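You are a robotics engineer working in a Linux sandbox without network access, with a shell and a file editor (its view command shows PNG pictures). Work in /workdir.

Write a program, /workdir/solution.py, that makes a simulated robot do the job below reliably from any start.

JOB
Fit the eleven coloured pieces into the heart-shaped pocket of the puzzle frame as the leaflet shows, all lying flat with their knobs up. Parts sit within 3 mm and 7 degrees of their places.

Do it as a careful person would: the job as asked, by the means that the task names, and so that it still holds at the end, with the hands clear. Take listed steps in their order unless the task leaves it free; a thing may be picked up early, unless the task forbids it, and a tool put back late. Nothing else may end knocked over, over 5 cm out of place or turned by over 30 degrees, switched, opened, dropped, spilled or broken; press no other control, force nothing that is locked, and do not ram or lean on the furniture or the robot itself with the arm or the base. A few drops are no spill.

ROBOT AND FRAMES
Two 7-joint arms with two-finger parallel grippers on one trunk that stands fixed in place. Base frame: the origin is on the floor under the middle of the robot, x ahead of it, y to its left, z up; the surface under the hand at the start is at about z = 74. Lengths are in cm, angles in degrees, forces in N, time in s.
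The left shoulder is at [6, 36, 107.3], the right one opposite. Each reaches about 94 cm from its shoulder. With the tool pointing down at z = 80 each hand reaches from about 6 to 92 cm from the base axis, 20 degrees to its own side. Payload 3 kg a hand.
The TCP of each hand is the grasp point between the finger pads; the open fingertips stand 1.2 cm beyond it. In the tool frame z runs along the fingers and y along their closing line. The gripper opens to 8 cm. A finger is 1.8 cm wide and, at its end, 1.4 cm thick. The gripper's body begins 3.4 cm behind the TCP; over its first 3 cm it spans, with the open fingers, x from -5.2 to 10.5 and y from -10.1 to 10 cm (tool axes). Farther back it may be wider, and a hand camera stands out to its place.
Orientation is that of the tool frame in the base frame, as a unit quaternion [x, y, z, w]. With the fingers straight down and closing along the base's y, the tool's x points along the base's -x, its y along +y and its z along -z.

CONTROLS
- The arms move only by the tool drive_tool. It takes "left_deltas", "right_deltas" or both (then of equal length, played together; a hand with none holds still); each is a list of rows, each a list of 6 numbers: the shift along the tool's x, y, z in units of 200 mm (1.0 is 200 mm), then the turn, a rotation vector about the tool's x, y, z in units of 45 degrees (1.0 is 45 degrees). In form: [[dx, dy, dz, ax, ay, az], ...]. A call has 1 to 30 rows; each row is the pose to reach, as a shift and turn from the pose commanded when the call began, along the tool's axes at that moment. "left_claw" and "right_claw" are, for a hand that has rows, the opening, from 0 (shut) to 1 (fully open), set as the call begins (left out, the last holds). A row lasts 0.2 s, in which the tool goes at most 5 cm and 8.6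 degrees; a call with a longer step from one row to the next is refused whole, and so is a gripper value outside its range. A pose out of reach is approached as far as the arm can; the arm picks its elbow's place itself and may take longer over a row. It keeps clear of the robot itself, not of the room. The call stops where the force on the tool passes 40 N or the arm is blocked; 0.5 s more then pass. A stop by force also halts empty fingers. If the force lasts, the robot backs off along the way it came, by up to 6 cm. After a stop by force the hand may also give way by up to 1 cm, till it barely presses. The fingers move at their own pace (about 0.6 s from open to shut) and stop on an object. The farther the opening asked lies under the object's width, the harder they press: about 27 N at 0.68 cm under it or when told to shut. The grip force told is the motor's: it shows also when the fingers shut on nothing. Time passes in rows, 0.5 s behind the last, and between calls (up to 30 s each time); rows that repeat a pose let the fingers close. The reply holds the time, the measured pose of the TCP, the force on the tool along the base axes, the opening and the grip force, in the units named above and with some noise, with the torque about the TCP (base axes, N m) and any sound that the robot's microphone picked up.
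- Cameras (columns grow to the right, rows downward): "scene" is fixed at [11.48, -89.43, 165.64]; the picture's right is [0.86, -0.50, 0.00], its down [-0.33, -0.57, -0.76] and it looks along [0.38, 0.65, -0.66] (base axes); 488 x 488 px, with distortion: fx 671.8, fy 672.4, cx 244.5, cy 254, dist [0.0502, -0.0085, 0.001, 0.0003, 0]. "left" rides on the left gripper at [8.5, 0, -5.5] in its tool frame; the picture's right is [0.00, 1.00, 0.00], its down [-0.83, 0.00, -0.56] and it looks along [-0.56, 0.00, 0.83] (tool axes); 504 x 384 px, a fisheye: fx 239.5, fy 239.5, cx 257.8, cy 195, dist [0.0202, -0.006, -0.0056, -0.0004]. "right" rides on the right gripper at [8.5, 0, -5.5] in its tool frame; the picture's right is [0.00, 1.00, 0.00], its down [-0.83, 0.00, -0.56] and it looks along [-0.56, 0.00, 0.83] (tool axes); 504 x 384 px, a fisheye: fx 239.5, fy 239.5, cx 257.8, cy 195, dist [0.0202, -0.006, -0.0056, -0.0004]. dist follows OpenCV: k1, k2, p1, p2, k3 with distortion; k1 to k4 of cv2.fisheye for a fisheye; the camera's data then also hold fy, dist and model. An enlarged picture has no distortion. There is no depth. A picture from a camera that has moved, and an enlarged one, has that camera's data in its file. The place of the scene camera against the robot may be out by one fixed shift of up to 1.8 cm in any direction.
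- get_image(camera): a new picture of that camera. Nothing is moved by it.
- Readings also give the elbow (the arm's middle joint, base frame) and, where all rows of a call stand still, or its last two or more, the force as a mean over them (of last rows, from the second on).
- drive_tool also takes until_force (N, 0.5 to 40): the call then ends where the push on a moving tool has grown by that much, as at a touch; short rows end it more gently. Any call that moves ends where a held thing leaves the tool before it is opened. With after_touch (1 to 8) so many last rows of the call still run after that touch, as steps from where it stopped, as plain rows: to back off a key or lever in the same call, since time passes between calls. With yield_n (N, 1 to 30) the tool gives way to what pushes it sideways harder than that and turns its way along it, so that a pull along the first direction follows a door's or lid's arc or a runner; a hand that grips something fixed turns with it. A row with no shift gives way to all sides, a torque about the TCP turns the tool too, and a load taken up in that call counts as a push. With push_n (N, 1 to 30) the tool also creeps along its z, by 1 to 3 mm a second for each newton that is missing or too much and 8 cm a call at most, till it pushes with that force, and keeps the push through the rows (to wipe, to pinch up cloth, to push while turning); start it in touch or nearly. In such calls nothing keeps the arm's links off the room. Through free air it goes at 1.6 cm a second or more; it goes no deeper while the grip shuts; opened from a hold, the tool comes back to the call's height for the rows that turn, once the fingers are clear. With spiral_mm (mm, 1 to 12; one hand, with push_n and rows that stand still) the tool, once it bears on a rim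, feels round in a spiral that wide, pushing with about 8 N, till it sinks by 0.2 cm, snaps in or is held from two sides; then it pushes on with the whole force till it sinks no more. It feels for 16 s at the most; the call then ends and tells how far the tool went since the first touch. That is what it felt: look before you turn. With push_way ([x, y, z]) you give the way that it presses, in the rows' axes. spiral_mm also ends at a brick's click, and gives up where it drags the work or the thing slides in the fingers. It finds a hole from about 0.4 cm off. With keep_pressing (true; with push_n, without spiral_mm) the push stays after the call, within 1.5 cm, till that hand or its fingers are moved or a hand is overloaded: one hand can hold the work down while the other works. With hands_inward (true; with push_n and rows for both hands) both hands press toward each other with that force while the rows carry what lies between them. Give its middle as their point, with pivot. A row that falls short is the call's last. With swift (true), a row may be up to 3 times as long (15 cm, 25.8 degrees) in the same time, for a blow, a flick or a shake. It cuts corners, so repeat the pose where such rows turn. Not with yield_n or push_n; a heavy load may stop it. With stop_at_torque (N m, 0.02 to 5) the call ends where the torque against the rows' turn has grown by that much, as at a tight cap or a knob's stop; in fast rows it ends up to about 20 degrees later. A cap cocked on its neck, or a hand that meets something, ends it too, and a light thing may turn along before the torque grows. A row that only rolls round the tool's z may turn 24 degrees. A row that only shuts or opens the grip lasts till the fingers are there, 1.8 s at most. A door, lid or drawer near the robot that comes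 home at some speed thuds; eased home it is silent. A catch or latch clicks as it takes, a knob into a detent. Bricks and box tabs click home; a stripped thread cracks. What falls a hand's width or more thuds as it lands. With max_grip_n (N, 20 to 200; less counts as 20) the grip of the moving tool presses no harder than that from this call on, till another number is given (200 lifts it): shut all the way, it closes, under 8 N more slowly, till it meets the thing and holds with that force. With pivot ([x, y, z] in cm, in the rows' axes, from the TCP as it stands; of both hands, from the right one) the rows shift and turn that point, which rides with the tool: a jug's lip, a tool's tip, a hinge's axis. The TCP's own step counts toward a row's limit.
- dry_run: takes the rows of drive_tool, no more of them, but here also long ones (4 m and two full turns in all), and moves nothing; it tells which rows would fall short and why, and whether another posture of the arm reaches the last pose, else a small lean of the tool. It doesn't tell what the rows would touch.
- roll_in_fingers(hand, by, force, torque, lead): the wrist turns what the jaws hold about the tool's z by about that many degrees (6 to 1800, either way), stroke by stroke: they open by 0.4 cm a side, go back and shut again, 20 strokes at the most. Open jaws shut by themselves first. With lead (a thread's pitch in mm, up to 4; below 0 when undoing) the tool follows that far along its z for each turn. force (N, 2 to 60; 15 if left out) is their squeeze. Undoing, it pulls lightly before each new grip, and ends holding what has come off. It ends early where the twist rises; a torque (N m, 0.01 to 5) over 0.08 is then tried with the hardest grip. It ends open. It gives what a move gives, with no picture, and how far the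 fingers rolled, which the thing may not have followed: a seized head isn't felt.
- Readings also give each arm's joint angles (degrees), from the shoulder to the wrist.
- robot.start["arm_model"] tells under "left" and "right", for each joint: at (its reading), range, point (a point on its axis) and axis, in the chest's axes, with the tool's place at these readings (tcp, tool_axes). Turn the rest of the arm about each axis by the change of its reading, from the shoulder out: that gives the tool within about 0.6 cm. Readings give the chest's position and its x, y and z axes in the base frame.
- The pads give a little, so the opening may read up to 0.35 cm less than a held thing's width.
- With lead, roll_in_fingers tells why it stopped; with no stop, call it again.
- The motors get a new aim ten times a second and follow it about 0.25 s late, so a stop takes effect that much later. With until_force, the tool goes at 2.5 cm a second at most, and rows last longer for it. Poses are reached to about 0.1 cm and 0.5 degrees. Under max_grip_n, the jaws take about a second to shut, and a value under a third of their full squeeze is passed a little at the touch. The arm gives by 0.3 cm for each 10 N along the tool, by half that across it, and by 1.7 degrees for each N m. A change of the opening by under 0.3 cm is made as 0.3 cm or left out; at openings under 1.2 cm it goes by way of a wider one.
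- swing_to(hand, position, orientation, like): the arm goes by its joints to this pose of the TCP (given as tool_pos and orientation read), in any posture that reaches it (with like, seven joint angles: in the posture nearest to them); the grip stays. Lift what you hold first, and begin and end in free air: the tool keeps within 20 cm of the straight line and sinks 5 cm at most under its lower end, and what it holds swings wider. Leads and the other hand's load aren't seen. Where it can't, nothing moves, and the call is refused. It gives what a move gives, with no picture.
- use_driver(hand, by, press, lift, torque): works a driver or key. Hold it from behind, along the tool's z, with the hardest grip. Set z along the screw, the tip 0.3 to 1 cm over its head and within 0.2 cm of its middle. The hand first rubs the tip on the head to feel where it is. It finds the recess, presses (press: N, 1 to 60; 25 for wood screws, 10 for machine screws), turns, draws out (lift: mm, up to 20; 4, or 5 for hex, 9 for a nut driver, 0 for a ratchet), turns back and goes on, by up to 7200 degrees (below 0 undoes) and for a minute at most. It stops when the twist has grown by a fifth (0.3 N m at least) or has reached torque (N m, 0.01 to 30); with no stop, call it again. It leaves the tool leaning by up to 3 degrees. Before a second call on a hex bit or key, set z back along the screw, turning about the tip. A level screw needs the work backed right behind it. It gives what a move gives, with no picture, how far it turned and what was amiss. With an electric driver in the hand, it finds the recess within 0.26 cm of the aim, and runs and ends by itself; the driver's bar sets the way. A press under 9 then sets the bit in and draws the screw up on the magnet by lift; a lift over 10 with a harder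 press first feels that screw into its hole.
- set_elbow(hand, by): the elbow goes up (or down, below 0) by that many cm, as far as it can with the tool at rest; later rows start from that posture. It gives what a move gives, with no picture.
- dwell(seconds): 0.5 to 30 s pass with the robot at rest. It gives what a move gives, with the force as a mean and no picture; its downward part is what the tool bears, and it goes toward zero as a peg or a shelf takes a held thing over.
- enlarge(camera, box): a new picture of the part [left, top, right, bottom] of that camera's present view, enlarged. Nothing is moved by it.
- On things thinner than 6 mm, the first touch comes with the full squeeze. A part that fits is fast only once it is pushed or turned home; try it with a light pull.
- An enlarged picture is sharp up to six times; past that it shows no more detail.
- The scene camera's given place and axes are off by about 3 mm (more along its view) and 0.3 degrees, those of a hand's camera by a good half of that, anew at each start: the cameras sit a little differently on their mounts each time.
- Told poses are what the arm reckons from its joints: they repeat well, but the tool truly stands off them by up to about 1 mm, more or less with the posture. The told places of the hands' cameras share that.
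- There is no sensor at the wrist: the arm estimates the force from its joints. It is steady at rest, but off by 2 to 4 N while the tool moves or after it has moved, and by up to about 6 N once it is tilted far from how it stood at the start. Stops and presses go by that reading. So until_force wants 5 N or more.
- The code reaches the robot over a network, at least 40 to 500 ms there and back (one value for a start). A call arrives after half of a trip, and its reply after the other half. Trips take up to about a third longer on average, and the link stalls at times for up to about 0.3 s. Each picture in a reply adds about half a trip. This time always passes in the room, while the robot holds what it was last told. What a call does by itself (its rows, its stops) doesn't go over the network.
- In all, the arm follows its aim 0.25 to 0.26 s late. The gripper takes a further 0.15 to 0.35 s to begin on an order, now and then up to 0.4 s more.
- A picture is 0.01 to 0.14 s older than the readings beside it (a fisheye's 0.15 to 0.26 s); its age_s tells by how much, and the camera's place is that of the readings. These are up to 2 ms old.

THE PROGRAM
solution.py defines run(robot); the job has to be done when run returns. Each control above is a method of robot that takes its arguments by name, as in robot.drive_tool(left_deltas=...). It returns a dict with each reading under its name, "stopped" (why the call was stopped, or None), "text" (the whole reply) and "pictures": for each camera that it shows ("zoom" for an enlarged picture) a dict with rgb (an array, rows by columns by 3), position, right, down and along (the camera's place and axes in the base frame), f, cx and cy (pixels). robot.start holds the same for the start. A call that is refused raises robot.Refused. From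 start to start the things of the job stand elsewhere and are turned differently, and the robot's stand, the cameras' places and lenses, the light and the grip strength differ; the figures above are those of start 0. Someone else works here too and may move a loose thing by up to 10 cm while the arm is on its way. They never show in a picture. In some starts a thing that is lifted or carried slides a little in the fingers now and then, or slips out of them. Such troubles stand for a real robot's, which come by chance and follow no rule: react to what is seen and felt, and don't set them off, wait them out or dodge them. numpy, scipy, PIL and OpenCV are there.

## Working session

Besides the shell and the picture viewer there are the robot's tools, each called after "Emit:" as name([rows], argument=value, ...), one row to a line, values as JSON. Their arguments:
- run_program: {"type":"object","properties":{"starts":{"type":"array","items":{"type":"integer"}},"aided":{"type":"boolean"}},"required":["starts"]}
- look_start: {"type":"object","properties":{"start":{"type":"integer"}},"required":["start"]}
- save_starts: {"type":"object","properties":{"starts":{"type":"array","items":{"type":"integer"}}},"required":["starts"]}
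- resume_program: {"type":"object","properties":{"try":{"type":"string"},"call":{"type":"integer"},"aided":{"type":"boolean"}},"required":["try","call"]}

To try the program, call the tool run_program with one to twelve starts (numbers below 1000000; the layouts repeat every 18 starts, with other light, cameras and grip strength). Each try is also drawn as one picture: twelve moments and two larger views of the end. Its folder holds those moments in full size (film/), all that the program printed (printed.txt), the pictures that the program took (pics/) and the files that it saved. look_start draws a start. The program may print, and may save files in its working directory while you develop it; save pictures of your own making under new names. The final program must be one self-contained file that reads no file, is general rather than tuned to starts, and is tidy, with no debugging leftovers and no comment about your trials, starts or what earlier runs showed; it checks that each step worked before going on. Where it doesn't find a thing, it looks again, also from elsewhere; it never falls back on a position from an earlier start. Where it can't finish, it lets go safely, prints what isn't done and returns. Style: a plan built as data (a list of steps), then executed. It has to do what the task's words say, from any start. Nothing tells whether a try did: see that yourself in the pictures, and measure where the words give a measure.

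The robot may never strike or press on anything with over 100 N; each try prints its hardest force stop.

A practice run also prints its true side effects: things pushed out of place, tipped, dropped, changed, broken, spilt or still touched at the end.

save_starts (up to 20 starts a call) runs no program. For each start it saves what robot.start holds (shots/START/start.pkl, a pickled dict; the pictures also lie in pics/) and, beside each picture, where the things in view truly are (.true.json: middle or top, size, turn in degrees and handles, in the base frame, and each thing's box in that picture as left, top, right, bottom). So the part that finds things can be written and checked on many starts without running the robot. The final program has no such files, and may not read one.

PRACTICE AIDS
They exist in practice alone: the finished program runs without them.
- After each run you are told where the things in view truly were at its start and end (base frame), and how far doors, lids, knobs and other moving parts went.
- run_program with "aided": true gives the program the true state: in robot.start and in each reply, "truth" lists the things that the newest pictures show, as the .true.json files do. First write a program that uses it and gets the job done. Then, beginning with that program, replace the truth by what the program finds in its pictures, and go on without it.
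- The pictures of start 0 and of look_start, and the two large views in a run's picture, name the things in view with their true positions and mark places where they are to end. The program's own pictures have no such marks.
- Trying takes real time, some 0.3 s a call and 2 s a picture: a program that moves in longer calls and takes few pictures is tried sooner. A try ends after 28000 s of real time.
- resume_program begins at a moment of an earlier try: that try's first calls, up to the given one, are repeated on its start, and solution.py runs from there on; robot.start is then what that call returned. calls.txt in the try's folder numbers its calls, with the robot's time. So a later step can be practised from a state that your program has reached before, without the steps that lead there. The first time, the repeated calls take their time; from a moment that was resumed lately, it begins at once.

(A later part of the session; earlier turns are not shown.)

```bash
cd /workdir && cat src/g_job.py src/z_dev.py; cat dev/build.sh
```

```text
# ---------------------------------------------------------------------------------- The job

# Aims are given for the left hand; the right hand takes their mirror image.
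REST, REST_JOINTS = (42, 29, 102, 0, 0), (10, -30, 2, 157, 1, 52, 11)
LOOKOUTS = [(54, 22, 120, 0, 0), (68, 24, 108, 0, 0), (46, 22, 108, 0, 0), (56, 30, 116, -25, 10)]
CALIBRATION_TURNS = [(75, 10), (-10, 0), (-95, 25), (-180, 35)]  # Yaw from the arm's line, tilt.
# Heights over the pocket's floor at which a piece halts on its way in.
STAIRS = (1.6, 1.35, 1.05, 0.8, 0.55, 0.35)
# Shifts and turns that are tried in turn where a piece meets an edge on its way in.
NUDGES = [(0, 0, 0), (0, 0, 0), (0.07, 0, 0), (-0.07, 0, 0), (0, 0.07, 0), (0, -0.07, 0),
          (0, 0, 1.5), (0, 0, -1.5)]
DETOUR = 14  # The cost of laying a piece down on its way.
SWEEP = 2.6
ATTEMPTS = 3


class Job:
    """The steps of the plan, and the moves that they are made of."""

    def __init__(self, robot):
        self.arms = {name: Arm(robot, name) for name in ("left", "right")}
        self.world = World()
        self.arm = None  # The arm at work.
        self.held = None  # The name of the piece in its fingers,
        self.grip = None  # and that piece's pose in the tool frame.
        self.tried = []  # Grasps that the piece in turn has been given.
        self.calibrated = False

    # Moving

    def travel(self, arm, goal, opening=None):
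        """Rise, go over everything to a goal and stay at a safe height there."""
        self.rise(arm)
        waypoints = self.world.route(arm, arm.aim, goal)
        if waypoints is None:
            raise Mishap(f"the {arm.name} hand finds no free way")
        arm.move(*waypoints, opening=opening)
        arm.raise_elbow()

    def rise(self, arm):
        aim = arm.aim
        if aim[2] < self.world.table + CRUISE - 0.3:
            aim[2] = self.world.table + CRUISE
            arm.move(aim, step=1.5)

    def go_to_post(self, arm, post):
        aim = np.array(post) * (1, arm.side, 1, arm.side, 1)
        if norm(aim - arm.aim) > 1:
            self.travel(arm, aim)

    def retire(self, arm):
        """Take an arm to its rest, out of the other's way and into a fresh posture."""
        rest = np.array(REST) * (1, arm.side, 1, arm.side, 1)
        if norm(rest - arm.aim) > 1:
            self.rise(arm)
            aim = arm.aim
            line = aim[:2] - arm.shoulder[:2]
            aim[:2] -= unit(line) * max(0, norm(line) - 72)
            aim[2] = max(aim[2], self.world.table + 16)
            self.travel(arm, aim)
            arm.swing(rest, REST_JOINTS)

    def make_way_for(self, arm):
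        for other in self.arms.values():
            if other is not arm:
                self.retire(other)

    # Looking

    def survey(self):
        """Find the leaflet, the frame and all loose pieces, from further lookouts if need be."""
        world = self.world
        wanted = [name for name in PIECES if name not in world.seated and name != self.held]
        known, world.loose, frame_found = world.loose, {}, False
        for lookout in LOOKOUTS:
            for arm in sorted(self.arms.values(), key=lambda arm: arm is not self.arm):
                self.go_to_post(arm, lookout)
            views = {arm: arm.photograph() for arm in self.arms.values()}
            leaflet = spot_leaflet(views.values(), world.table)
            world.leaflet = world.leaflet if leaflet is None else leaflet
            frame_found = frame_found or self.find_frame(views)
            if world.leaflet is None or not frame_found:
                continue
            screens = [leaflet_solid(world.leaflet), world.frame_solid()]
            spots = spot_pieces(views.values(), world.table, screens)
            for name in wanted:
                if name not in world.loose:
                    self.find_piece(views, name, spots[name], known.get(name))
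            if len(world.loose) == len(wanted):
                sideways = [body[1, 3] for body in world.loose.values()] + [-28, 28]
                if np.isinf(world.sides[0]):
                    world.sides = (min(sideways) - 17, max(sideways) + 17)
                return
        missing = [name for name in wanted if name not in world.loose]
        raise Mishap("not found: " + ", ".join(missing if frame_found else ["frame"]))

    def best_placed(self, views, point):
        """The arms whose views show a point, the nearest first."""
        arms = [arm for arm, view in views.items() if view.shows(point[None])[0]]
        return sorted(arms, key=lambda arm: norm(views[arm].eye - point))

    def find_frame(self, views):
        rough = spot_frame(views.values(), self.world.table)
        for arm in [] if rough is None else self.best_placed(views, rough[:3, 3]):
            self.world.frame = rough
            view = arm.zoom(rough[:3, 3] + (0, 0, RIM), 16)
            frame, share = self.world.refine(view, None, rough, (0.5, 0.5, 0.3, 2), (12, 8, 4, 2))
            if share > 0.5:
                self.world.frame = pose(*frame[:2, 3], self.world.table, place_of(frame)[3])
                return True
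        return False

    def find_piece(self, views, name, spots, known):
        """Look closely at the patches of a piece's colour, unless it is still where it was."""
        if known is not None and any(norm(spot - known[:2, 3]) < 1.5 for spot in spots):
            self.world.loose[name] = known
            return
        for spot in spots[:4]:
            middle = np.r_[spot, self.world.table + THICKNESS]
            for arm in self.best_placed(views, middle)[:1]:
                body = self.world.identify(arm.zoom(middle, 5.5), name, spot)
                if body is not None:
                    self.world.loose[name] = body
                    return

    def over_frame(self, arm, height, turn, tilt):
        """An aim over the frame, as near to its middle as the arm reaches with ease."""
        line = self.world.frame[:2, 3] - arm.shoulder[:2]
        xy = arm.shoulder[:2] + unit(line) * min(norm(line), 68 + tilt / 4 * (turn < -150))
        yaw = np.degrees(np.arctan2(line[1], line[0])) + arm.side * turn
        return np.array([*xy, self.world.table + height, yaw, tilt])

    def calibrate(self, hand):
        """Measure how a camera sits on its hand, and the table's height, on the frame's edges."""
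        arm = self.arm = self.arms[hand]
        world, views = self.world, []
        self.make_way_for(arm)
        arm.mount_error = np.eye(4)
        for turn, tilt in CALIBRATION_TURNS:
            self.travel(arm, self.over_frame(arm, 20, turn, tilt))
            views.append(arm.zoom(world.frame[:3, 3] + (0, 0, RIM), 13))

        def placing(numbers):
            """The frame moves by four numbers, the camera by six, and each view a little more."""
            errors = numbers[4:10] + numbers[10:].reshape(-1, 6)
            return [view.camera @ inv(view.camera @ pose(*error)) @ world.frame @ pose(*numbers[:4])
                    for view, error in zip(views, errors)]

        spread = [0.5, 0.5, 0.04 if self.calibrated else 0.5, 2] + [0.2] * 6
        spread += [0.02, 0.02, 0.02, 0.04, 0.04, 0.04] * len(views)
        edges = [world.edges_of(view, None, world.frame) for view in views]
        numbers, share = fit_edges(views, edges, placing, spread, (16, 10, 6, 3, 2, 2))
        if share < 0.75:
            raise Mishap("the frame isn't where it was")
        arm.mount_error = pose(*numbers[4:10])
        world.frame = world.frame @ pose(*numbers[:4])
        world.table, self.calibrated = world.frame[2, 3], True

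    def inspect_pocket(self, view):
        """Measure the frame and the pieces in it anew; gives the share that fits of each."""
        world = self.world
        held = {self.held: view.tool @ self.grip} if self.held else {}
        frame, share = world.refine(view, None, world.frame, (0.2, 0.2, 0.03, 1),
                                    (8, 5, 3, 2, 2), held)
        if share < 0.6:
            raise Mishap("the frame isn't where it was")
        world.frame, shares = frame, {}
        for name, body in world.seated.items():
            body, shares[name] = world.refine(view, name, frame @ body, (0.03, 0.03, 0.002, 0.6),
                                              (4, 3, 2, 2), held)
            if shares[name] > 0.6:
                world.seated[name] = inv(frame) @ body
        return shares

    def inspect_grip(self, view=None):
        """Make sure that the piece is still held, and measure how it sits in the fingers."""
        arm, name, world = self.arm, self.held, self.world
        self.feel_grip()
        view = view or arm.zoom(carry(arm.tool @ self.grip, np.array([(0, 0, 1.2)]))[0], 4.2)

        def refine(grip, spread, reaches):
            def placing(numbers):
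                x, y, z, spin, pitch, roll = numbers
                return [view.tool @ pose(x, y, z, 0, pitch, roll) @ grip @ pose(0, 0, 0, spin)]

            edges = world.edges_of(view, name, view.tool @ grip)
            numbers, share = fit_edges([view], [edges], placing, spread, reaches)
            return inv(view.tool) @ placing(numbers)[0], share

        grip, share = refine(self.grip, (0.03, 0.015, 0.015, 0.7, 0.2, 0.1), (5, 3, 2, 2))
        if share < 0.75:
            slips = grid([0, 0.4, 0.8], range(-24, 25, 8), range(-20, 21, 10))
            guesses = (view.tool @ pose(0, 0, 0, 0, slips[:, 1]) @ self.grip
                       @ pose(0, 0, -slips[:, 0], slips[:, 2]))
            ranked = view.rank([(body, world.edges_of(view, name, body)) for body in guesses], 0.06)
            fits = [(grip, share)]
            for body in ranked[:6]:
                grip = inv(view.tool) @ body
                grip = pose(0, self.grip[1, 3] - grip[1, 3]) @ grip
                grip, _ = refine(grip, (0.2, 0.015, 0.2, 5, 4, 0.1), (10, 6, 4))
                fits.append(refine(grip, (0.1, 0.015, 0.1, 2, 2, 0.1), (3, 2, 2)))
            grip, share = max(fits, key=lambda fit: fit[1])
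        if share < 0.5:
            raise Mishap(f"the {name} piece can't be made out in the fingers")
        self.grip = grip

    def feel_grip(self):
        if not 1.0 < self.arm.opening < 1.5:
            name, self.held = self.held, None
            self.arm.set_fingers(WIDE)
            raise Mishap(f"the {name} piece isn't held by its knob")

    # Planning

    def grasp_costs(self, arm, name, body, sweep=0.0):
        """For each grasp, the cost of taking the piece at a pose and of putting it in its place."""
        world = self.world
        over_frame = body[2, 3] > world.table + FLOOR / 2
        tools = body @ GRASPS @ pose(0, sweep)
        take = world.cost(arm, tools, WIDE + 1.8 * abs(sweep), name, over_frame)
        put = np.full(len(GRASPS), np.inf)
        able = np.isfinite(take)
        put[able] = world.cost(arm, world.frame @ home_of(name) @ GRASPS[able], NARROW, name, True)
        return take, 1.5 * put

    def choose_grasp(self, name):
        """An arm, a grasp and a sweep that bring a piece to its place or, failing that, nearer.

        With a sweep the hand comes down that far to a side, and a finger draws the knob over.
        """
        world, body = self.world, self.world.loose[name]
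        for sweeps in ([0.0], [-SWEEP, SWEEP]):
            options = []
            for arm, sweep in product(self.arms.values(), sweeps):
                take, put = self.grasp_costs(arm, name, body, sweep)
                starts = arm.aim_for(body @ GRASPS @ pose(0, sweep))
                ends = arm.aim_for(world.frame @ home_of(name) @ GRASPS)
                turning = np.abs(ends[:, 3] - starts[:, 3]) + np.abs(starts[:, 3] - arm.aim[3])
                for grasp in self.tried:
                    take += 3 * np.exp(-norm(GRASPS - grasp, axis=(1, 2)) ** 2 / 0.1)
                for legs, costs in ((2, take + put + turning / 400), (1, take + DETOUR)):
                    options += [(costs[k], arm, GRASPS[k], sweep, [starts[k], ends[k]][:legs])
                                for k in np.argsort(costs)[:12] if np.isfinite(costs[k])]
            for _, arm, grasp, sweep, stops in sorted(options, key=lambda option: option[0]):
                if self.can_visit(arm, stops):
                    return arm, grasp, sweep
        raise Mishap(f"no hand reaches the {name} piece")

    def can_visit(self, arm, stops):
        """Whether an arm can come down on each of these aims in turn."""
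        waypoints = [arm.aim]
        for stop in stops:
            route = self.world.route(arm, waypoints[-1], stop)
            if route is None:
                return False
            waypoints += [*route, stop]
        self.make_way_for(arm)
        return arm.could_reach(waypoints[1:])

    def choose_spot(self):
        """A pose on the table for the held piece, if possible one from which it goes home."""
        arm, name, world = self.arm, self.held, self.world
        spots = world.free_spots(name)
        now = place_of(arm.command @ self.grip)[3]
        turns = np.arange(-180, 180, 20)
        bodies = pose(*spots.T[:, :, None], now + turns).reshape(-1, 4, 4)
        costs = (arm.strain(bodies @ inv(self.grip)) + norm(bodies[:, :2, 3] - (48, 0), axis=1) / 4
                 + np.tile(np.abs(turns), len(spots)) / 200)
        bodies = bodies[np.argsort(costs)[:150]]
        bodies = bodies[np.isfinite(world.cost(arm, bodies @ inv(self.grip), WIDE, name))][:24]

        def onward(body):
            costs = [sum(self.grasp_costs(other, name, body)).min() for other in self.arms.values()]
            return min(*costs, DETOUR)

        for body in [*sorted(bodies[:8], key=onward), *bodies[8:]]:
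            if self.can_visit(arm, [arm.aim_for(body @ inv(self.grip))]):
                return body
        raise Mishap(f"there is no free spot for the {name} piece")

    def can_deliver(self):
        """Whether the piece can go to its place the way it is held."""
        tool = self.world.frame @ home_of(self.held) @ inv(self.grip)
        cost = self.world.cost(self.arm, tool[None], NARROW, self.held, True)[0]
        return 1.5 * cost < DETOUR and self.can_visit(self.arm, [self.arm.aim_for(tool)])

    # Handling

    def pick(self, name):
        """Take a loose piece by its knob and lift it."""
        world = self.world
        arm, grasp, sweep = self.choose_grasp(name)
        self.arm, expected = arm, world.loose.pop(name)
        self.travel(arm, arm.aim_for(expected @ grasp @ pose(0, sweep)), WIDE + 1.8 * abs(sweep))
        body = world.identify(arm.zoom(expected[:3, 3] + (0, 0, 1.2), 5), name, expected[:2, 3])
        if body is None:
            raise Mishap(f"the {name} piece isn't where it was")
        change = place_of(inv(expected) @ body)
        if norm(change[:2]) > 1.0 or abs(change[3]) > 8:
            world.loose[name] = body
            return
        self.tried.append(grasp)
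        aim = arm.aim_for(body @ grasp @ pose(0, sweep))
        arm.move(aim + (0, 0, 2.5, 0, 0), step=1.5)
        arm.move(aim, step=0.5, until_force=15)
        for opening in (6.0, 4.0, 2.0, 0.0) if sweep else (0.0,):
            arm.set_fingers(opening)
        self.held = name
        self.feel_grip()
        body[:2, 3] -= arm.tool[:2, 1] * (inv(arm.tool) @ body)[1, 3]
        view = arm.zoom(body[:3, 3] + (0, 0, 1.2), 4.2)
        body, share = world.refine(view, name, body, (0.1, 0.1, 0.02, 2), (12, 8, 4, 2, 2))
        self.grip = inv(view.tool) @ body
        if share < 0.7:
            self.inspect_grip(view)
        self.rise(arm)
        self.feel_grip()

    def let_go(self, opening):
        """Open the fingers and lift the hand away; gives the pose that the piece was left in."""
        body = self.arm.tool @ self.grip
        self.arm.set_fingers(opening)
        self.held = None
        self.rise(self.arm)
        return pose(*place_of(body))

    def set_down(self):
        """Lay the held piece on a free spot of the table."""
        arm, name = self.arm, self.held
        body = self.choose_spot()
        self.travel(arm, arm.aim_for(body @ inv(self.grip)))
        self.inspect_grip()
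        aim = arm.aim_for(body @ inv(self.grip))
        arm.move(aim + (0, 0, 2.0, 0, 0), step=1.5)
        arm.move(aim, step=0.4, until_force=15)
        self.world.loose[name] = self.let_go(WIDE)

    def steer(self, body, bias):
        """Move the held piece to a pose, and learn from the arm's miss what to add next time.

        Gives that miss: x, y and z, and the turn about the vertical.
        """
        arm = self.arm
        aim = arm.aim_for(body @ inv(self.grip))
        aim[:4] += bias
        arm.move(aim, step=1.0)
        miss = place_of(arm.tool @ self.grip) - place_of(body)
        miss[3] = wrap(miss[3])
        bias -= 0.5 * miss * (1, 1, 0, 1)
        return miss

    def lower_in(self, nudge):
        """Lower the held piece into its gap in small steps; False if it meets an edge."""
        arm, name, world = self.arm, self.held, self.world
        entry, seat, room = world.ways_in(name)
        entry = entry @ pose(*nudge[:2], 0, nudge[2])
        bias = np.zeros(4)
        self.steer(world.frame @ entry @ pose(0, 0, 1.9), np.zeros(4))
        self.inspect_grip()
        misses = []
        for height in STAIRS:
            for _ in range(4 if height == STAIRS[1] else 1):
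                misses.append(self.steer(world.frame @ entry @ pose(0, 0, height), bias))
                if norm(misses[-1][:2]) + 0.05 * abs(misses[-1][3]) < max(0.5 * room, 0.035):
                    break
            if misses[-1][2] - misses[1 % len(misses)][2] > 0.16:
                self.steer(world.frame @ entry @ pose(0, 0, 1.9), bias)
                return False
        bias[2] = -misses[-1][2]
        self.inspect_grip()
        if lean_of(arm.tool @ self.grip) > 3 or self.height_in_pocket() > STAIRS[-1] + 0.2:
            self.steer(world.frame @ entry @ pose(0, 0, 2.2), bias)
            return False
        for height in (0.15, 0.05):
            self.steer(world.frame @ seat @ pose(0, 0, height), bias)
        return True

    def height_in_pocket(self):
        return (inv(self.world.frame) @ self.arm.tool @ self.grip)[2, 3] - FLOOR

    def insert(self):
        """Carry the held piece to the frame and put it in its place; False if it won't go in."""
        arm, name, world = self.arm, self.held, self.world
        self.travel(arm, arm.aim_for(world.frame @ home_of(name) @ inv(self.grip)))
        for nudge in NUDGES:
            middle = (world.frame @ home_of(name))[:3, 3] + (0, 0, THICKNESS)
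            self.inspect_grip()
            self.inspect_pocket(arm.zoom(middle, 9))
            if self.lower_in(nudge):
                body = inv(world.frame) @ self.let_go(NARROW)
                world.seated[name] = pose(*body[:2, 3], FLOOR, place_of(body)[3])
                if self.inspect_pocket(arm.zoom(middle, 8))[name] < 0.6:
                    del world.seated[name]
                    raise Mishap(f"the {name} piece doesn't lie flat in its place")
                return True
            self.rise(arm)
        return False

    # Steps

    def fit(self, name):
        """Bring a piece to its place, by way of the table where one grasp won't do."""
        self.tried = []
        for _ in range(6):
            if not self.held:
                self.pick(name)
            if self.held:
                if self.can_deliver() and self.insert():
                    return
                self.set_down()
        raise Mishap(f"the {name} piece doesn't go in")

    def check(self):
        """Look at the finished puzzle from above."""
        arm, world = self.arm, self.world
        self.travel(arm, self.over_frame(arm, 16, -180, 25))
        shares = self.inspect_pocket(arm.zoom(world.frame[:3, 3] + (0, 0, RIM), 11))
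        for name, body in world.seated.items():
            error = place_of(inv(home_of(name)) @ body)
            print(f"{name}: {10 * norm(error[:2]):.1f} mm, {error[3]:.1f} degrees from its place"
                  f" {shares[name]:.2f}")

    def withdraw(self):
        for arm in sorted(self.arms.values(), key=lambda arm: arm is not self.arm):
            self.retire(arm)

    def carry_out(self, step, *arguments):
        """Do a step; after a mishap, look over the table again and try once more."""
        for attempt in range(ATTEMPTS):
            try:
                if attempt and step != "survey":
                    self.survey()
                getattr(self, step)(*arguments)
                return True
            except Mishap as mishap:
                print(" ".join([step, *arguments]) + f": {mishap}")
        return False


def run(robot):
    job = Job(robot)
    for index, step in enumerate(PLAN):
        if not job.carry_out(*step):
            print("Not done:", "; ".join(" ".join(left) for left in PLAN[index:]))
            return
    print("All eleven pieces lie in their places.")


# ======================= development harness (not part of the final program) =======================
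import pickle as _pk, time as _time, traceback as _tb
import copy as _copy
_JOB = []; _LOG = []; _T = {'clock': 0.0}
np.set_printoptions(suppress=True, precision=2, linewidth=200)
_say = open('trace.txt', 'w')
def _note(*a):
    print('%6.1f' % _T['clock'], *a, file=_say, flush=True)
class _Spy:
    def __init__(s, r): s._r = r; s.start = r.start; s.Refused = r.Refused; _LOG.append(('start', {}, _pack(r.start), None))
    def __getattr__(s, n):
        f = getattr(s._r, n)
        def g(**k):
            j = _JOB[0]; st = _copy.deepcopy(dict(world=vars(j.world), held=j.held, grip=j.grip, arms={h: (a.mount_error, a.opening) for h, a in j.arms.items()})) if n in ('enlarge', 'get_image') else None
            r = f(**k); _LOG.append((n, k, _pack(r), st)); _T['clock'] = r.get('clock', _T['clock']); _T['n'] = len(_LOG) - 1
            if r.get('stopped'): _note('STOP', r['stopped'])
            if n == 'dry_run' and any('short' in key for key in r): _note('dry', r['text'][:300].replace('\n', ' '))
            for h, sd in (('left', 1), ('right', -1)):
                if h + '_elbow' in r: _T['elbow' + h] = max(_T.get('elbow' + h, 0), sd * r[h + '_elbow'][1]); _T['low' + h] = min(_T.get('low' + h, 200), r[h + '_elbow'][2])
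            return r
        return g
def _pack(r):
    r = dict(r)
    if r.get('pictures'): r['pictures'] = {c: dict(p, rgb=cv2.imencode('.png', p['rgb'])[1]) for c, p in r['pictures'].items()}
    return r
def _wrap(cls, name, show):
    f = getattr(cls, name)
    def g(s, *a, **k):
        before = show(s, a, None, None) if getattr(show, 'pre', False) else None
        r = f(s, *a, **k); t = show(s, a, r, before)
        if t is not None: _note('#%d' % _T.get('n', 0), name, *t)
        return r
    setattr(cls, name, g)
def _grip(s, a, r, before):
    if before is None: return s.grip.copy()
    d = inv(before) @ s.grip
    return [s.held, 'change', place_of(d), 'lean %.1f' % lean_of(d), 'share', _T['share'], 'SLIP' if norm(d[:3, 3]) > .1 or lean_of(d) > 1.5 or abs(place_of(d)[3]) > 2 else '']
_grip.pre = True
_fe = fit_edges
def fit_edges(*a):
    r = _fe(*a); _T['share'] = round(float(r[1]), 2); _SH.append(_T['share']); return r
_SH = []
_wrap(Job, 'inspect_grip', _grip)
_wrap(Job, 'calibrate', lambda s, a, r, b: [a[0], s.arm.mount_error[:3, 3], Rotation.from_matrix(s.arm.mount_error[:3, :3]).as_rotvec(degrees=True), place_of(s.world.frame), _T['share']])
_wrap(Job, 'survey', lambda s, a, r, b: [place_of(s.world.frame), place_of(s.world.leaflet), np.array(s.world.sides), ' '.join('%s(%.0f %.0f %.0f)' % (n[:3], *place_of(b)[[0, 1, 3]]) for n, b in s.world.loose.items())])
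_wrap(Job, 'choose_grasp', lambda s, a, r, b: [a[0], r[0].name, r[2], r[0].aim_for(s.world.loose[a[0]] @ r[1]), r[0].aim_for(s.world.frame @ home_of(a[0]) @ r[1])])
_wrap(Job, 'choose_spot', lambda s, a, r, b: [place_of(r)])
_wrap(Job, 'pick', lambda s, a, r, b: [a[0], s.held, s.arm.opening, _T['share'], s.held and (s.grip @ [0, 0, 2.65, 1])[:3], s.arm.reading[s.arm.name + '_joint angles']])
_wrap(Job, 'steer', lambda s, a, r, b: ['h %.2f' % ((inv(s.world.frame) @ a[0])[2, 3] - FLOOR), r * (10, 10, 10, 1), s.arm.reading[s.arm.name + '_ft_force']])
_wrap(Job, 'lower_in', lambda s, a, r, b: [s.held, a[0], r])
_wrap(Job, 'inspect_pocket', lambda s, a, r, b: [place_of(s.world.frame), ' '.join('%s(%.1f %.1f %.1f|%.0f)' % (n[:3], *(place_of(inv(home_of(n)) @ s.world.seated[n])[[0, 1, 3]] * (10, 10, 1)), 100 * r[n]) for n in r)])
_wrap(World, 'ways_in', lambda s, a, r, b: [a[0], *[place_of(inv(home_of(a[0])) @ x)[[0, 1, 3]] * (10, 10, 1) for x in r[:2]], 'room %.2f' % (10 * r[2])])
_wrap(World, 'identify', lambda s, a, r, b: [a[1], None if r is None else place_of(r), max(_SH[-9::2])] if r is None or a[0].eye[2] < 100 else None)
_J = Job.__init__
def _ji(s, r): _JOB.append(s); _J(s, r)
Job.__init__ = _ji
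_M = Mishap.__init__
def _mi(s, *a): _M(s, *a); _note('#%d' % _T.get('n', 0), 'MISHAP', *a)
Mishap.__init__ = _mi
_run = run
def run(robot):
    t = _time.time()
    try: _run(_Spy(robot))
    finally:
        _pk.dump(_LOG, open('log.pkl', 'wb'))
        print('real %.0f s, cpu %.0f s' % (_time.time() - t, _time.process_time()), {k: round(v, 1) for k, v in _T.items()})
#!/bin/bash
# build.sh [final]
cd /workdir/src
if [ "$1" = final ]; then cat [a-y]_*.py > ../solution.py; else cat [a-z]_*.py > ../solution.py; fi
python3 -m py_compile ../solution.py && rm -rf ../__pycache__
```

```bash
cd /workdir && dev/build.sh && ls && cat dev/lib.py && cat dev/e1.py
```

```text
dev
pics
runs
shots
solution.py
src
start0
import glob,pickle,sys,time
for _f in sorted(glob.glob('/workdir/src/[a-y]_*.py')): exec(compile(open(_f).read(),_f,'exec'))
np.set_printoptions(suppress=True,precision=3,linewidth=200)
SZ={(4.0,4.8):'black',(4.2,4.8):'pink',(4.3,6.3):'purple',(4.4,5.1):'red',(4.5,5.0):'blue',(4.7,4.6):'teal',(4.7,5.7):'yellow',(5.2,4.8):'orange',(5.3,4.5):'white',(5.6,4.8):'brown',(6.3,4.5):'green'}
def named(tr):
    return {(SZ.get(tuple(t['size'][:2]),'?') if t['name']=='puzzle piece' else t['name']):t for t in tr}
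def true_pose(n,t):
    o=np.array(PIECES[n].outline); c=(o.min(0)+o.max(0))/2
    return pose(*t['centre'][:2],t['centre'][2]-1.5,t['yaw'])@pose(*-c)
def overlay(view,items,zoom=2,crop=None):
    im=cv2.resize(view.rgb.astype(np.uint8),None,fx=zoom,fy=zoom,interpolation=cv2.INTER_CUBIC)
    for edges,body in items:
        if not len(edges.points): continue
        uv,n=view.trace(edges,body); m,_,w=view.match(edges,body,2.5); r=((m-uv)*n).sum(1)
        for p,ww,rr in zip(uv,w,r):
            c=(255,0,0) if ww==0 else (0,255,0) if abs(rr)<1.3 else (255,255,0)
            cv2.circle(im,tuple(int(v) for v in ((p+.5)*zoom-.5)*8),10,c,-1,cv2.LINE_AA,3)
    return im
def sheet(ims,n,fn='/workdir/dev/t.png'):
    h=max(i.shape[0] for i in ims); w=max(i.shape[1] for i in ims)
    ims=[cv2.copyMakeBorder(i,0,h-i.shape[0],0,w-i.shape[1],cv2.BORDER_CONSTANT) for i in ims]
    while len(ims)%n: ims.append(np.zeros_like(ims[0]))
    cv2.imwrite(fn,np.vstack([np.hstack(ims[i:i+n]) for i in range(0,len(ims),n)])[...,::-1])
def unpack(r):
    r=dict(r)
    if r.get('pictures'): r['pictures']={c:dict(p,rgb=cv2.imdecode(p['rgb'],1)) for c,p in r['pictures'].items()}
    return r
def loadlog(run): return pickle.load(open(glob.glob(f'/workdir/runs/{run}*/log.pkl')[0],'rb'))
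class Fake: pass
def at(L,i):
    """job and view as at call i"""
    n,k,r,st=L[i]; r=unpack(r); h=k['camera']; f=Fake(); f.start=unpack(L[0][2]); j=Job(f)
    import copy; st=copy.deepcopy(st); vars(j.world).update(st['world']); j.held=st['held']; j.grip=st['grip']; j.arm=j.arms[h]
    j.arm.reading=[e[2] for e in L[:i] if h+'_tool_pos' in e[2]][-1]; j.arm.mount_error=st['arms'][h][0]
    return j,View(list(r['pictures'].values())[0],*st['arms'][h])
exec(open('lib.py').read())
L=loadlog(sys.argv[1]); f=Fake(); f.start=unpack(L[0][2]); last={}
for h in sys.argv[2:]:
  for i,e in enumerate(L):
    if e[0] in('drive_tool','set_elbow','swing_to') and (h+'_deltas' in e[1] or e[1].get('hand')==h):
        r=e[2]; a=Arm(f,h); a.reading=r; m=a.aim_for(a.tool)
        if h in last and norm((m-last[h])*(1,1,0,1,1))<3 and e[0]=='drive_tool': continue
        last[h]=m; d=unit(m[:2]-a.shoulder[:2]); E=np.array(r[h+'_elbow'])-a.shoulder
        print(h[0],i,e[0][:3],m.round().astype(int),'rel %4.0f'%(a.side*(m[3]-np.degrees(np.arctan2(d[1],d[0])))),'out %5.1f'%(a.side*(d[0]*E[1]-d[1]*E[0])),np.round(r[h+'_elbow']).astype(int),np.round(r[h+'_joint angles']).astype(int))
```

Emit:
run_program(starts=[1,6,7,16])

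```text
start 1: the program ran to its end; ended at 586 s after 361 calls; force stops 0; side effects: none; picture: runs/012_start1/film.png
truly, at the start (base frame, cm): puzzle frame middle [66.7, -0.3, 74.9], turned -91.0 degrees; puzzle piece middle [62.8, 30.3, 75.5], turned 155.0 degrees; puzzle piece middle [76.0, -22.7, 75.5], turned -117.0 degrees; puzzle piece middle [51.0, 1.3, 75.5], turned 152.0 degrees; puzzle piece middle [69.7, -36.5, 75.5], turned 14.0 degrees; puzzle piece middle [57.9, -39.7, 75.5], turned 96.0 degrees; puzzle piece middle [62.5, -23.7, 75.5], turned -47.0 degrees; puzzle piece middle [66.5, 20.1, 75.5], turned -158.0 degrees; puzzle piece middle [48.4, -23.5, 75.5], turned 133.0 degrees; puzzle piece middle [75.2, 34.3, 75.5], turned 90.0 degrees; puzzle piece middle [39.4, 27.9, 75.5], turned 14.0 degrees; puzzle piece middle [75.5, 19.3, 75.5], turned -40.0 degrees; leaflet middle [93.5, 0.7, 87.3], turned -89.0 degrees
truly, at the end (base frame, cm): puzzle frame middle [66.7, -0.3, 74.9], turned -91.0 degrees; puzzle piece middle [72.2, 1.8, 76.6], turned -91.0 degrees; puzzle piece middle [71.8, -2.8, 76.6], turned -90.0 degrees; puzzle piece middle [72.6, 5.9, 76.6], turned -90.0 degrees; puzzle piece middle [71.3, -6.8, 76.6], turned -92.0 degrees; puzzle piece middle [68.2, 5.7, 76.6], turned -90.0 degrees; puzzle piece middle [68.0, -5.2, 76.6], turned -91.0 degrees; puzzle piece middle [68.4, 0.5, 76.6], turned -91.0 degrees; puzzle piece middle [65.0, 3.6, 76.6], turned -90.0 degrees; puzzle piece middle [64.1, -4.4, 76.6], turned -91.0 degrees; puzzle piece middle [65.1, -0.7, 76.6], turned -91.0 degrees; puzzle piece middle [61.4, 0.0, 76.6], turned -91.0 degrees
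brown: 0.6 mm, -0.4 degrees from its place 0.73
blue: 1.0 mm, 0.4 degrees from its place 0.96
black: 2.2 mm, 0.1 degrees from its place 0.79
pink: 1.1 mm, -0.3 degrees from its place 0.97
orange: 0.4 mm, 0.6 degrees from its place 0.92
white: 1.0 mm, 0.1 degrees from its place 1.00
green: 1.7 mm, -0.7 degrees from its place 0.88
purple: 0.9 mm, -1.0 degrees from its place 0.84
teal: 0.7 mm, 1.2 degrees from its place 0.93
yellow: 1.3 mm, 0.2 degrees from its place 0.97
red: 0.0 mm, -0.2 degrees from its place 0.75
All eleven pieces lie in their places.
real 680 s, cpu 23 s {'clock': 586.3, 'n': 361, 'elbowleft': 37.2, 'lowleft': 116.6, 'elbowright': 39.8, 'lowright': 115.6, 'share': 0.8}

start 6: the program ran to its end; ended at 1402 s after 825 calls; force stops 0; side effects: none; picture: runs/012_start6/film.png
truly, at the start (base frame, cm): puzzle frame middle [75.6, -10.1, 74.9], turned -90.0 degrees; puzzle piece middle [90.3, 12.0, 75.5], turned -40.0 degrees; puzzle piece middle [75.3, -40.9, 75.5], turned -103.0 degrees; puzzle piece middle [76.7, 18.3, 75.5], turned 78.0 degrees; puzzle piece middle [76.0, -30.0, 75.5], turned -158.0 degrees; puzzle piece middle [84.9, -37.0, 75.5], turned -139.0 degrees; puzzle piece middle [64.5, -28.3, 75.5], turned -80.0 degrees; puzzle piece middle [63.0, 9.6, 75.5], turned 163.0 degrees; puzzle piece middle [66.1, -41.1, 75.5], turned -20.0 degrees; puzzle piece middle [63.6, 24.3, 75.5], turned -59.0 degrees; puzzle piece middle [85.6, 21.4, 75.5], turned -128.0 degrees; puzzle piece middle [75.1, 31.1, 75.5], turned 89.0 degrees
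truly, at the end (base frame, cm): puzzle frame middle [75.6, -10.1, 74.9], turned -90.0 degrees; puzzle piece middle [48.9, -2.5, 75.5], turned 42.0 degrees; puzzle piece middle [80.8, -12.6, 76.6], turned -90.0 degrees; puzzle piece middle [81.3, -3.9, 76.6], turned -89.0 degrees; puzzle piece middle [80.5, -16.6, 76.6], turned -90.0 degrees; puzzle piece middle [76.9, -4.2, 76.6], turned -90.0 degrees; puzzle piece middle [77.1, -15.1, 76.6], turned -90.0 degrees; puzzle piece middle [77.4, -9.3, 76.6], turned -90.0 degrees; puzzle piece middle [73.8, -6.3, 76.6], turned -90.0 degrees; puzzle piece middle [73.2, -14.3, 76.6], turned -90.0 degrees; puzzle piece middle [74.1, -10.5, 76.6], turned -90.0 degrees; puzzle piece middle [70.3, -9.9, 76.6], turned -90.0 degrees
fit red: the red piece doesn't go in
fit red: the red piece doesn't go in
fit red: the right hand stopped short (stopped in row 7 (right hand): the held thing left the tool; the commanded pose is now the measured one)
Not done: fit red; check; withdraw
real 1811 s, cpu 158 s {'clock': 1401.4, 'n': 825, 'elbowleft': 37.3, 'lowleft': 104.3, 'elbowright': 38.4, 'lowright': 111.1, 'share': 1.0}

start 7: the program ran to its end; ended at 402 s after 256 calls; force stops 0; side effects: none; picture: runs/012_start7/film.png
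truly, at the start (base frame, cm): puzzle frame middle [71.4, 4.3, 74.9], turned -97.0 degrees; puzzle piece middle [74.8, 25.8, 75.5], turned 169.0 degrees; puzzle piece middle [70.9, -22.8, 75.5], turned 168.0 degrees; puzzle piece middle [43.4, 20.5, 75.5], turned 102.0 degrees; puzzle piece middle [75.6, -34.8, 75.5], turned 47.0 degrees; puzzle piece middle [53.8, -28.2, 75.5], turned 16.0 degrees; puzzle piece middle [59.8, -18.0, 75.5], turned -36.0 degrees; puzzle piece middle [94.2, 27.9, 75.5], turned -11.0 degrees; puzzle piece middle [51.5, 0.7, 75.5], turned 154.0 degrees; puzzle piece middle [81.8, 43.8, 75.5], turned 93.0 degrees; puzzle piece middle [55.9, 41.5, 75.5], turned -119.0 degrees; puzzle piece middle [59.7, 29.1, 75.5], turned -75.0 degrees
truly, at the end (base frame, cm): puzzle frame middle [71.4, 4.3, 74.9], turned -97.0 degrees; puzzle piece middle [74.8, 25.8, 75.5], turned 169.0 degrees; puzzle piece middle [70.9, -22.8, 75.5], turned 168.0 degrees; puzzle piece middle [43.4, 20.5, 75.5], turned 102.0 degrees; puzzle piece middle [75.6, -34.8, 75.5], turned 47.0 degrees; puzzle piece middle [73.5, 10.1, 76.6], turned -98.0 degrees; puzzle piece middle [59.8, -18.0, 75.5], turned -36.0 degrees; puzzle piece middle [94.2, 27.9, 75.5], turned -11.0 degrees; puzzle piece middle [70.0, 8.2, 76.6], turned -97.0 degrees; puzzle piece middle [68.4, 0.5, 76.6], turned -97.0 degrees; puzzle piece middle [69.7, 4.0, 76.6], turned -97.0 degrees; puzzle piece middle [66.1, 5.1, 76.6], turned -97.0 degrees
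fit orange: the orange piece doesn't lie flat in its place
fit orange: not found: orange
fit orange: not found: orange
Not done: fit orange; fit white; fit green; fit purple; fit teal; fit yellow; fit red; check; withdraw
real 534 s, cpu 48 s {'clock': 400.6, 'n': 256, 'elbowleft': 41.3, 'lowleft': 114.5, 'elbowright': 37.1, 'lowright': 125.3, 'share': 1.0}

start 16: the program ran to its end; ended at 524 s after 372 calls; force stops 0; side effects: none; picture: runs/012_start16/film.png
truly, at the start (base frame, cm): puzzle frame middle [63.9, -10.9, 74.9], turned -92.0 degrees; puzzle piece middle [92.4, 18.7, 75.5], turned 121.0 degrees; puzzle piece middle [80.0, -38.6, 75.5], turned -178.0 degrees; puzzle piece middle [56.1, 5.4, 75.5], turned 41.0 degrees; puzzle piece middle [70.0, -31.1, 75.5], turned -178.0 degrees; puzzle piece middle [78.1, -30.1, 75.5], turned -109.0 degrees; puzzle piece middle [59.7, -34.7, 75.5], turned -77.0 degrees; puzzle piece middle [47.6, -2.8, 75.5], turned 114.0 degrees; puzzle piece middle [41.5, -34.7, 75.5], turned 141.0 degrees; puzzle piece middle [57.0, 20.0, 75.5], turned -169.0 degrees; puzzle piece middle [77.9, 13.2, 75.5], turned -179.0 degrees; puzzle piece middle [64.8, 9.6, 75.5], turned -80.0 degrees; leaflet middle [94.7, -11.2, 87.3], turned -86.0 degrees
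truly, at the end (base frame, cm): puzzle frame middle [63.9, -10.9, 74.9], turned -92.0 degrees; puzzle piece middle [69.3, -8.9, 76.6], turned -92.0 degrees; puzzle piece middle [68.9, -13.6, 76.6], turned -92.0 degrees; puzzle piece middle [69.9, -4.8, 76.6], turned -92.0 degrees; puzzle piece middle [68.4, -17.5, 76.6], turned -93.0 degrees; puzzle piece middle [65.5, -4.9, 76.6], turned -93.0 degrees; puzzle piece middle [65.1, -15.8, 76.6], turned -92.0 degrees; puzzle piece middle [65.5, -10.1, 76.6], turned -92.0 degrees; puzzle piece middle [62.2, -7.0, 76.6], turned -92.0 degrees; puzzle piece middle [61.2, -14.9, 76.6], turned -91.0 degrees; puzzle piece middle [62.2, -11.2, 76.6], turned -92.0 degrees; puzzle piece middle [58.6, -10.4, 76.6], turned -92.0 degrees
brown: 0.5 mm, 0.2 degrees from its place 0.93
blue: 0.5 mm, -0.1 degrees from its place 0.91
black: 2.1 mm, -0.1 degrees from its place 0.83
pink: 1.0 mm, 1.1 degrees from its place 0.98
orange: 0.2 mm, -0.4 degrees from its place 0.96
white: 1.2 mm, 0.3 degrees from its place 0.85
green: 1.1 mm, 0.3 degrees from its place 0.77
purple: 0.2 mm, 0.4 degrees from its place 0.82
teal: 0.8 mm, 0.7 degrees from its place 0.82
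yellow: 1.1 mm, 0.1 degrees from its place 0.96
red: 0.8 mm, 0.3 degrees from its place 0.64
All eleven pieces lie in their places.
real 665 s, cpu 33 s {'clock': 524.1, 'n': 372, 'elbowleft': 37.3, 'lowleft': 104.1, 'elbowright': 42.9, 'lowright': 112.0, 'share': 0.6}
```

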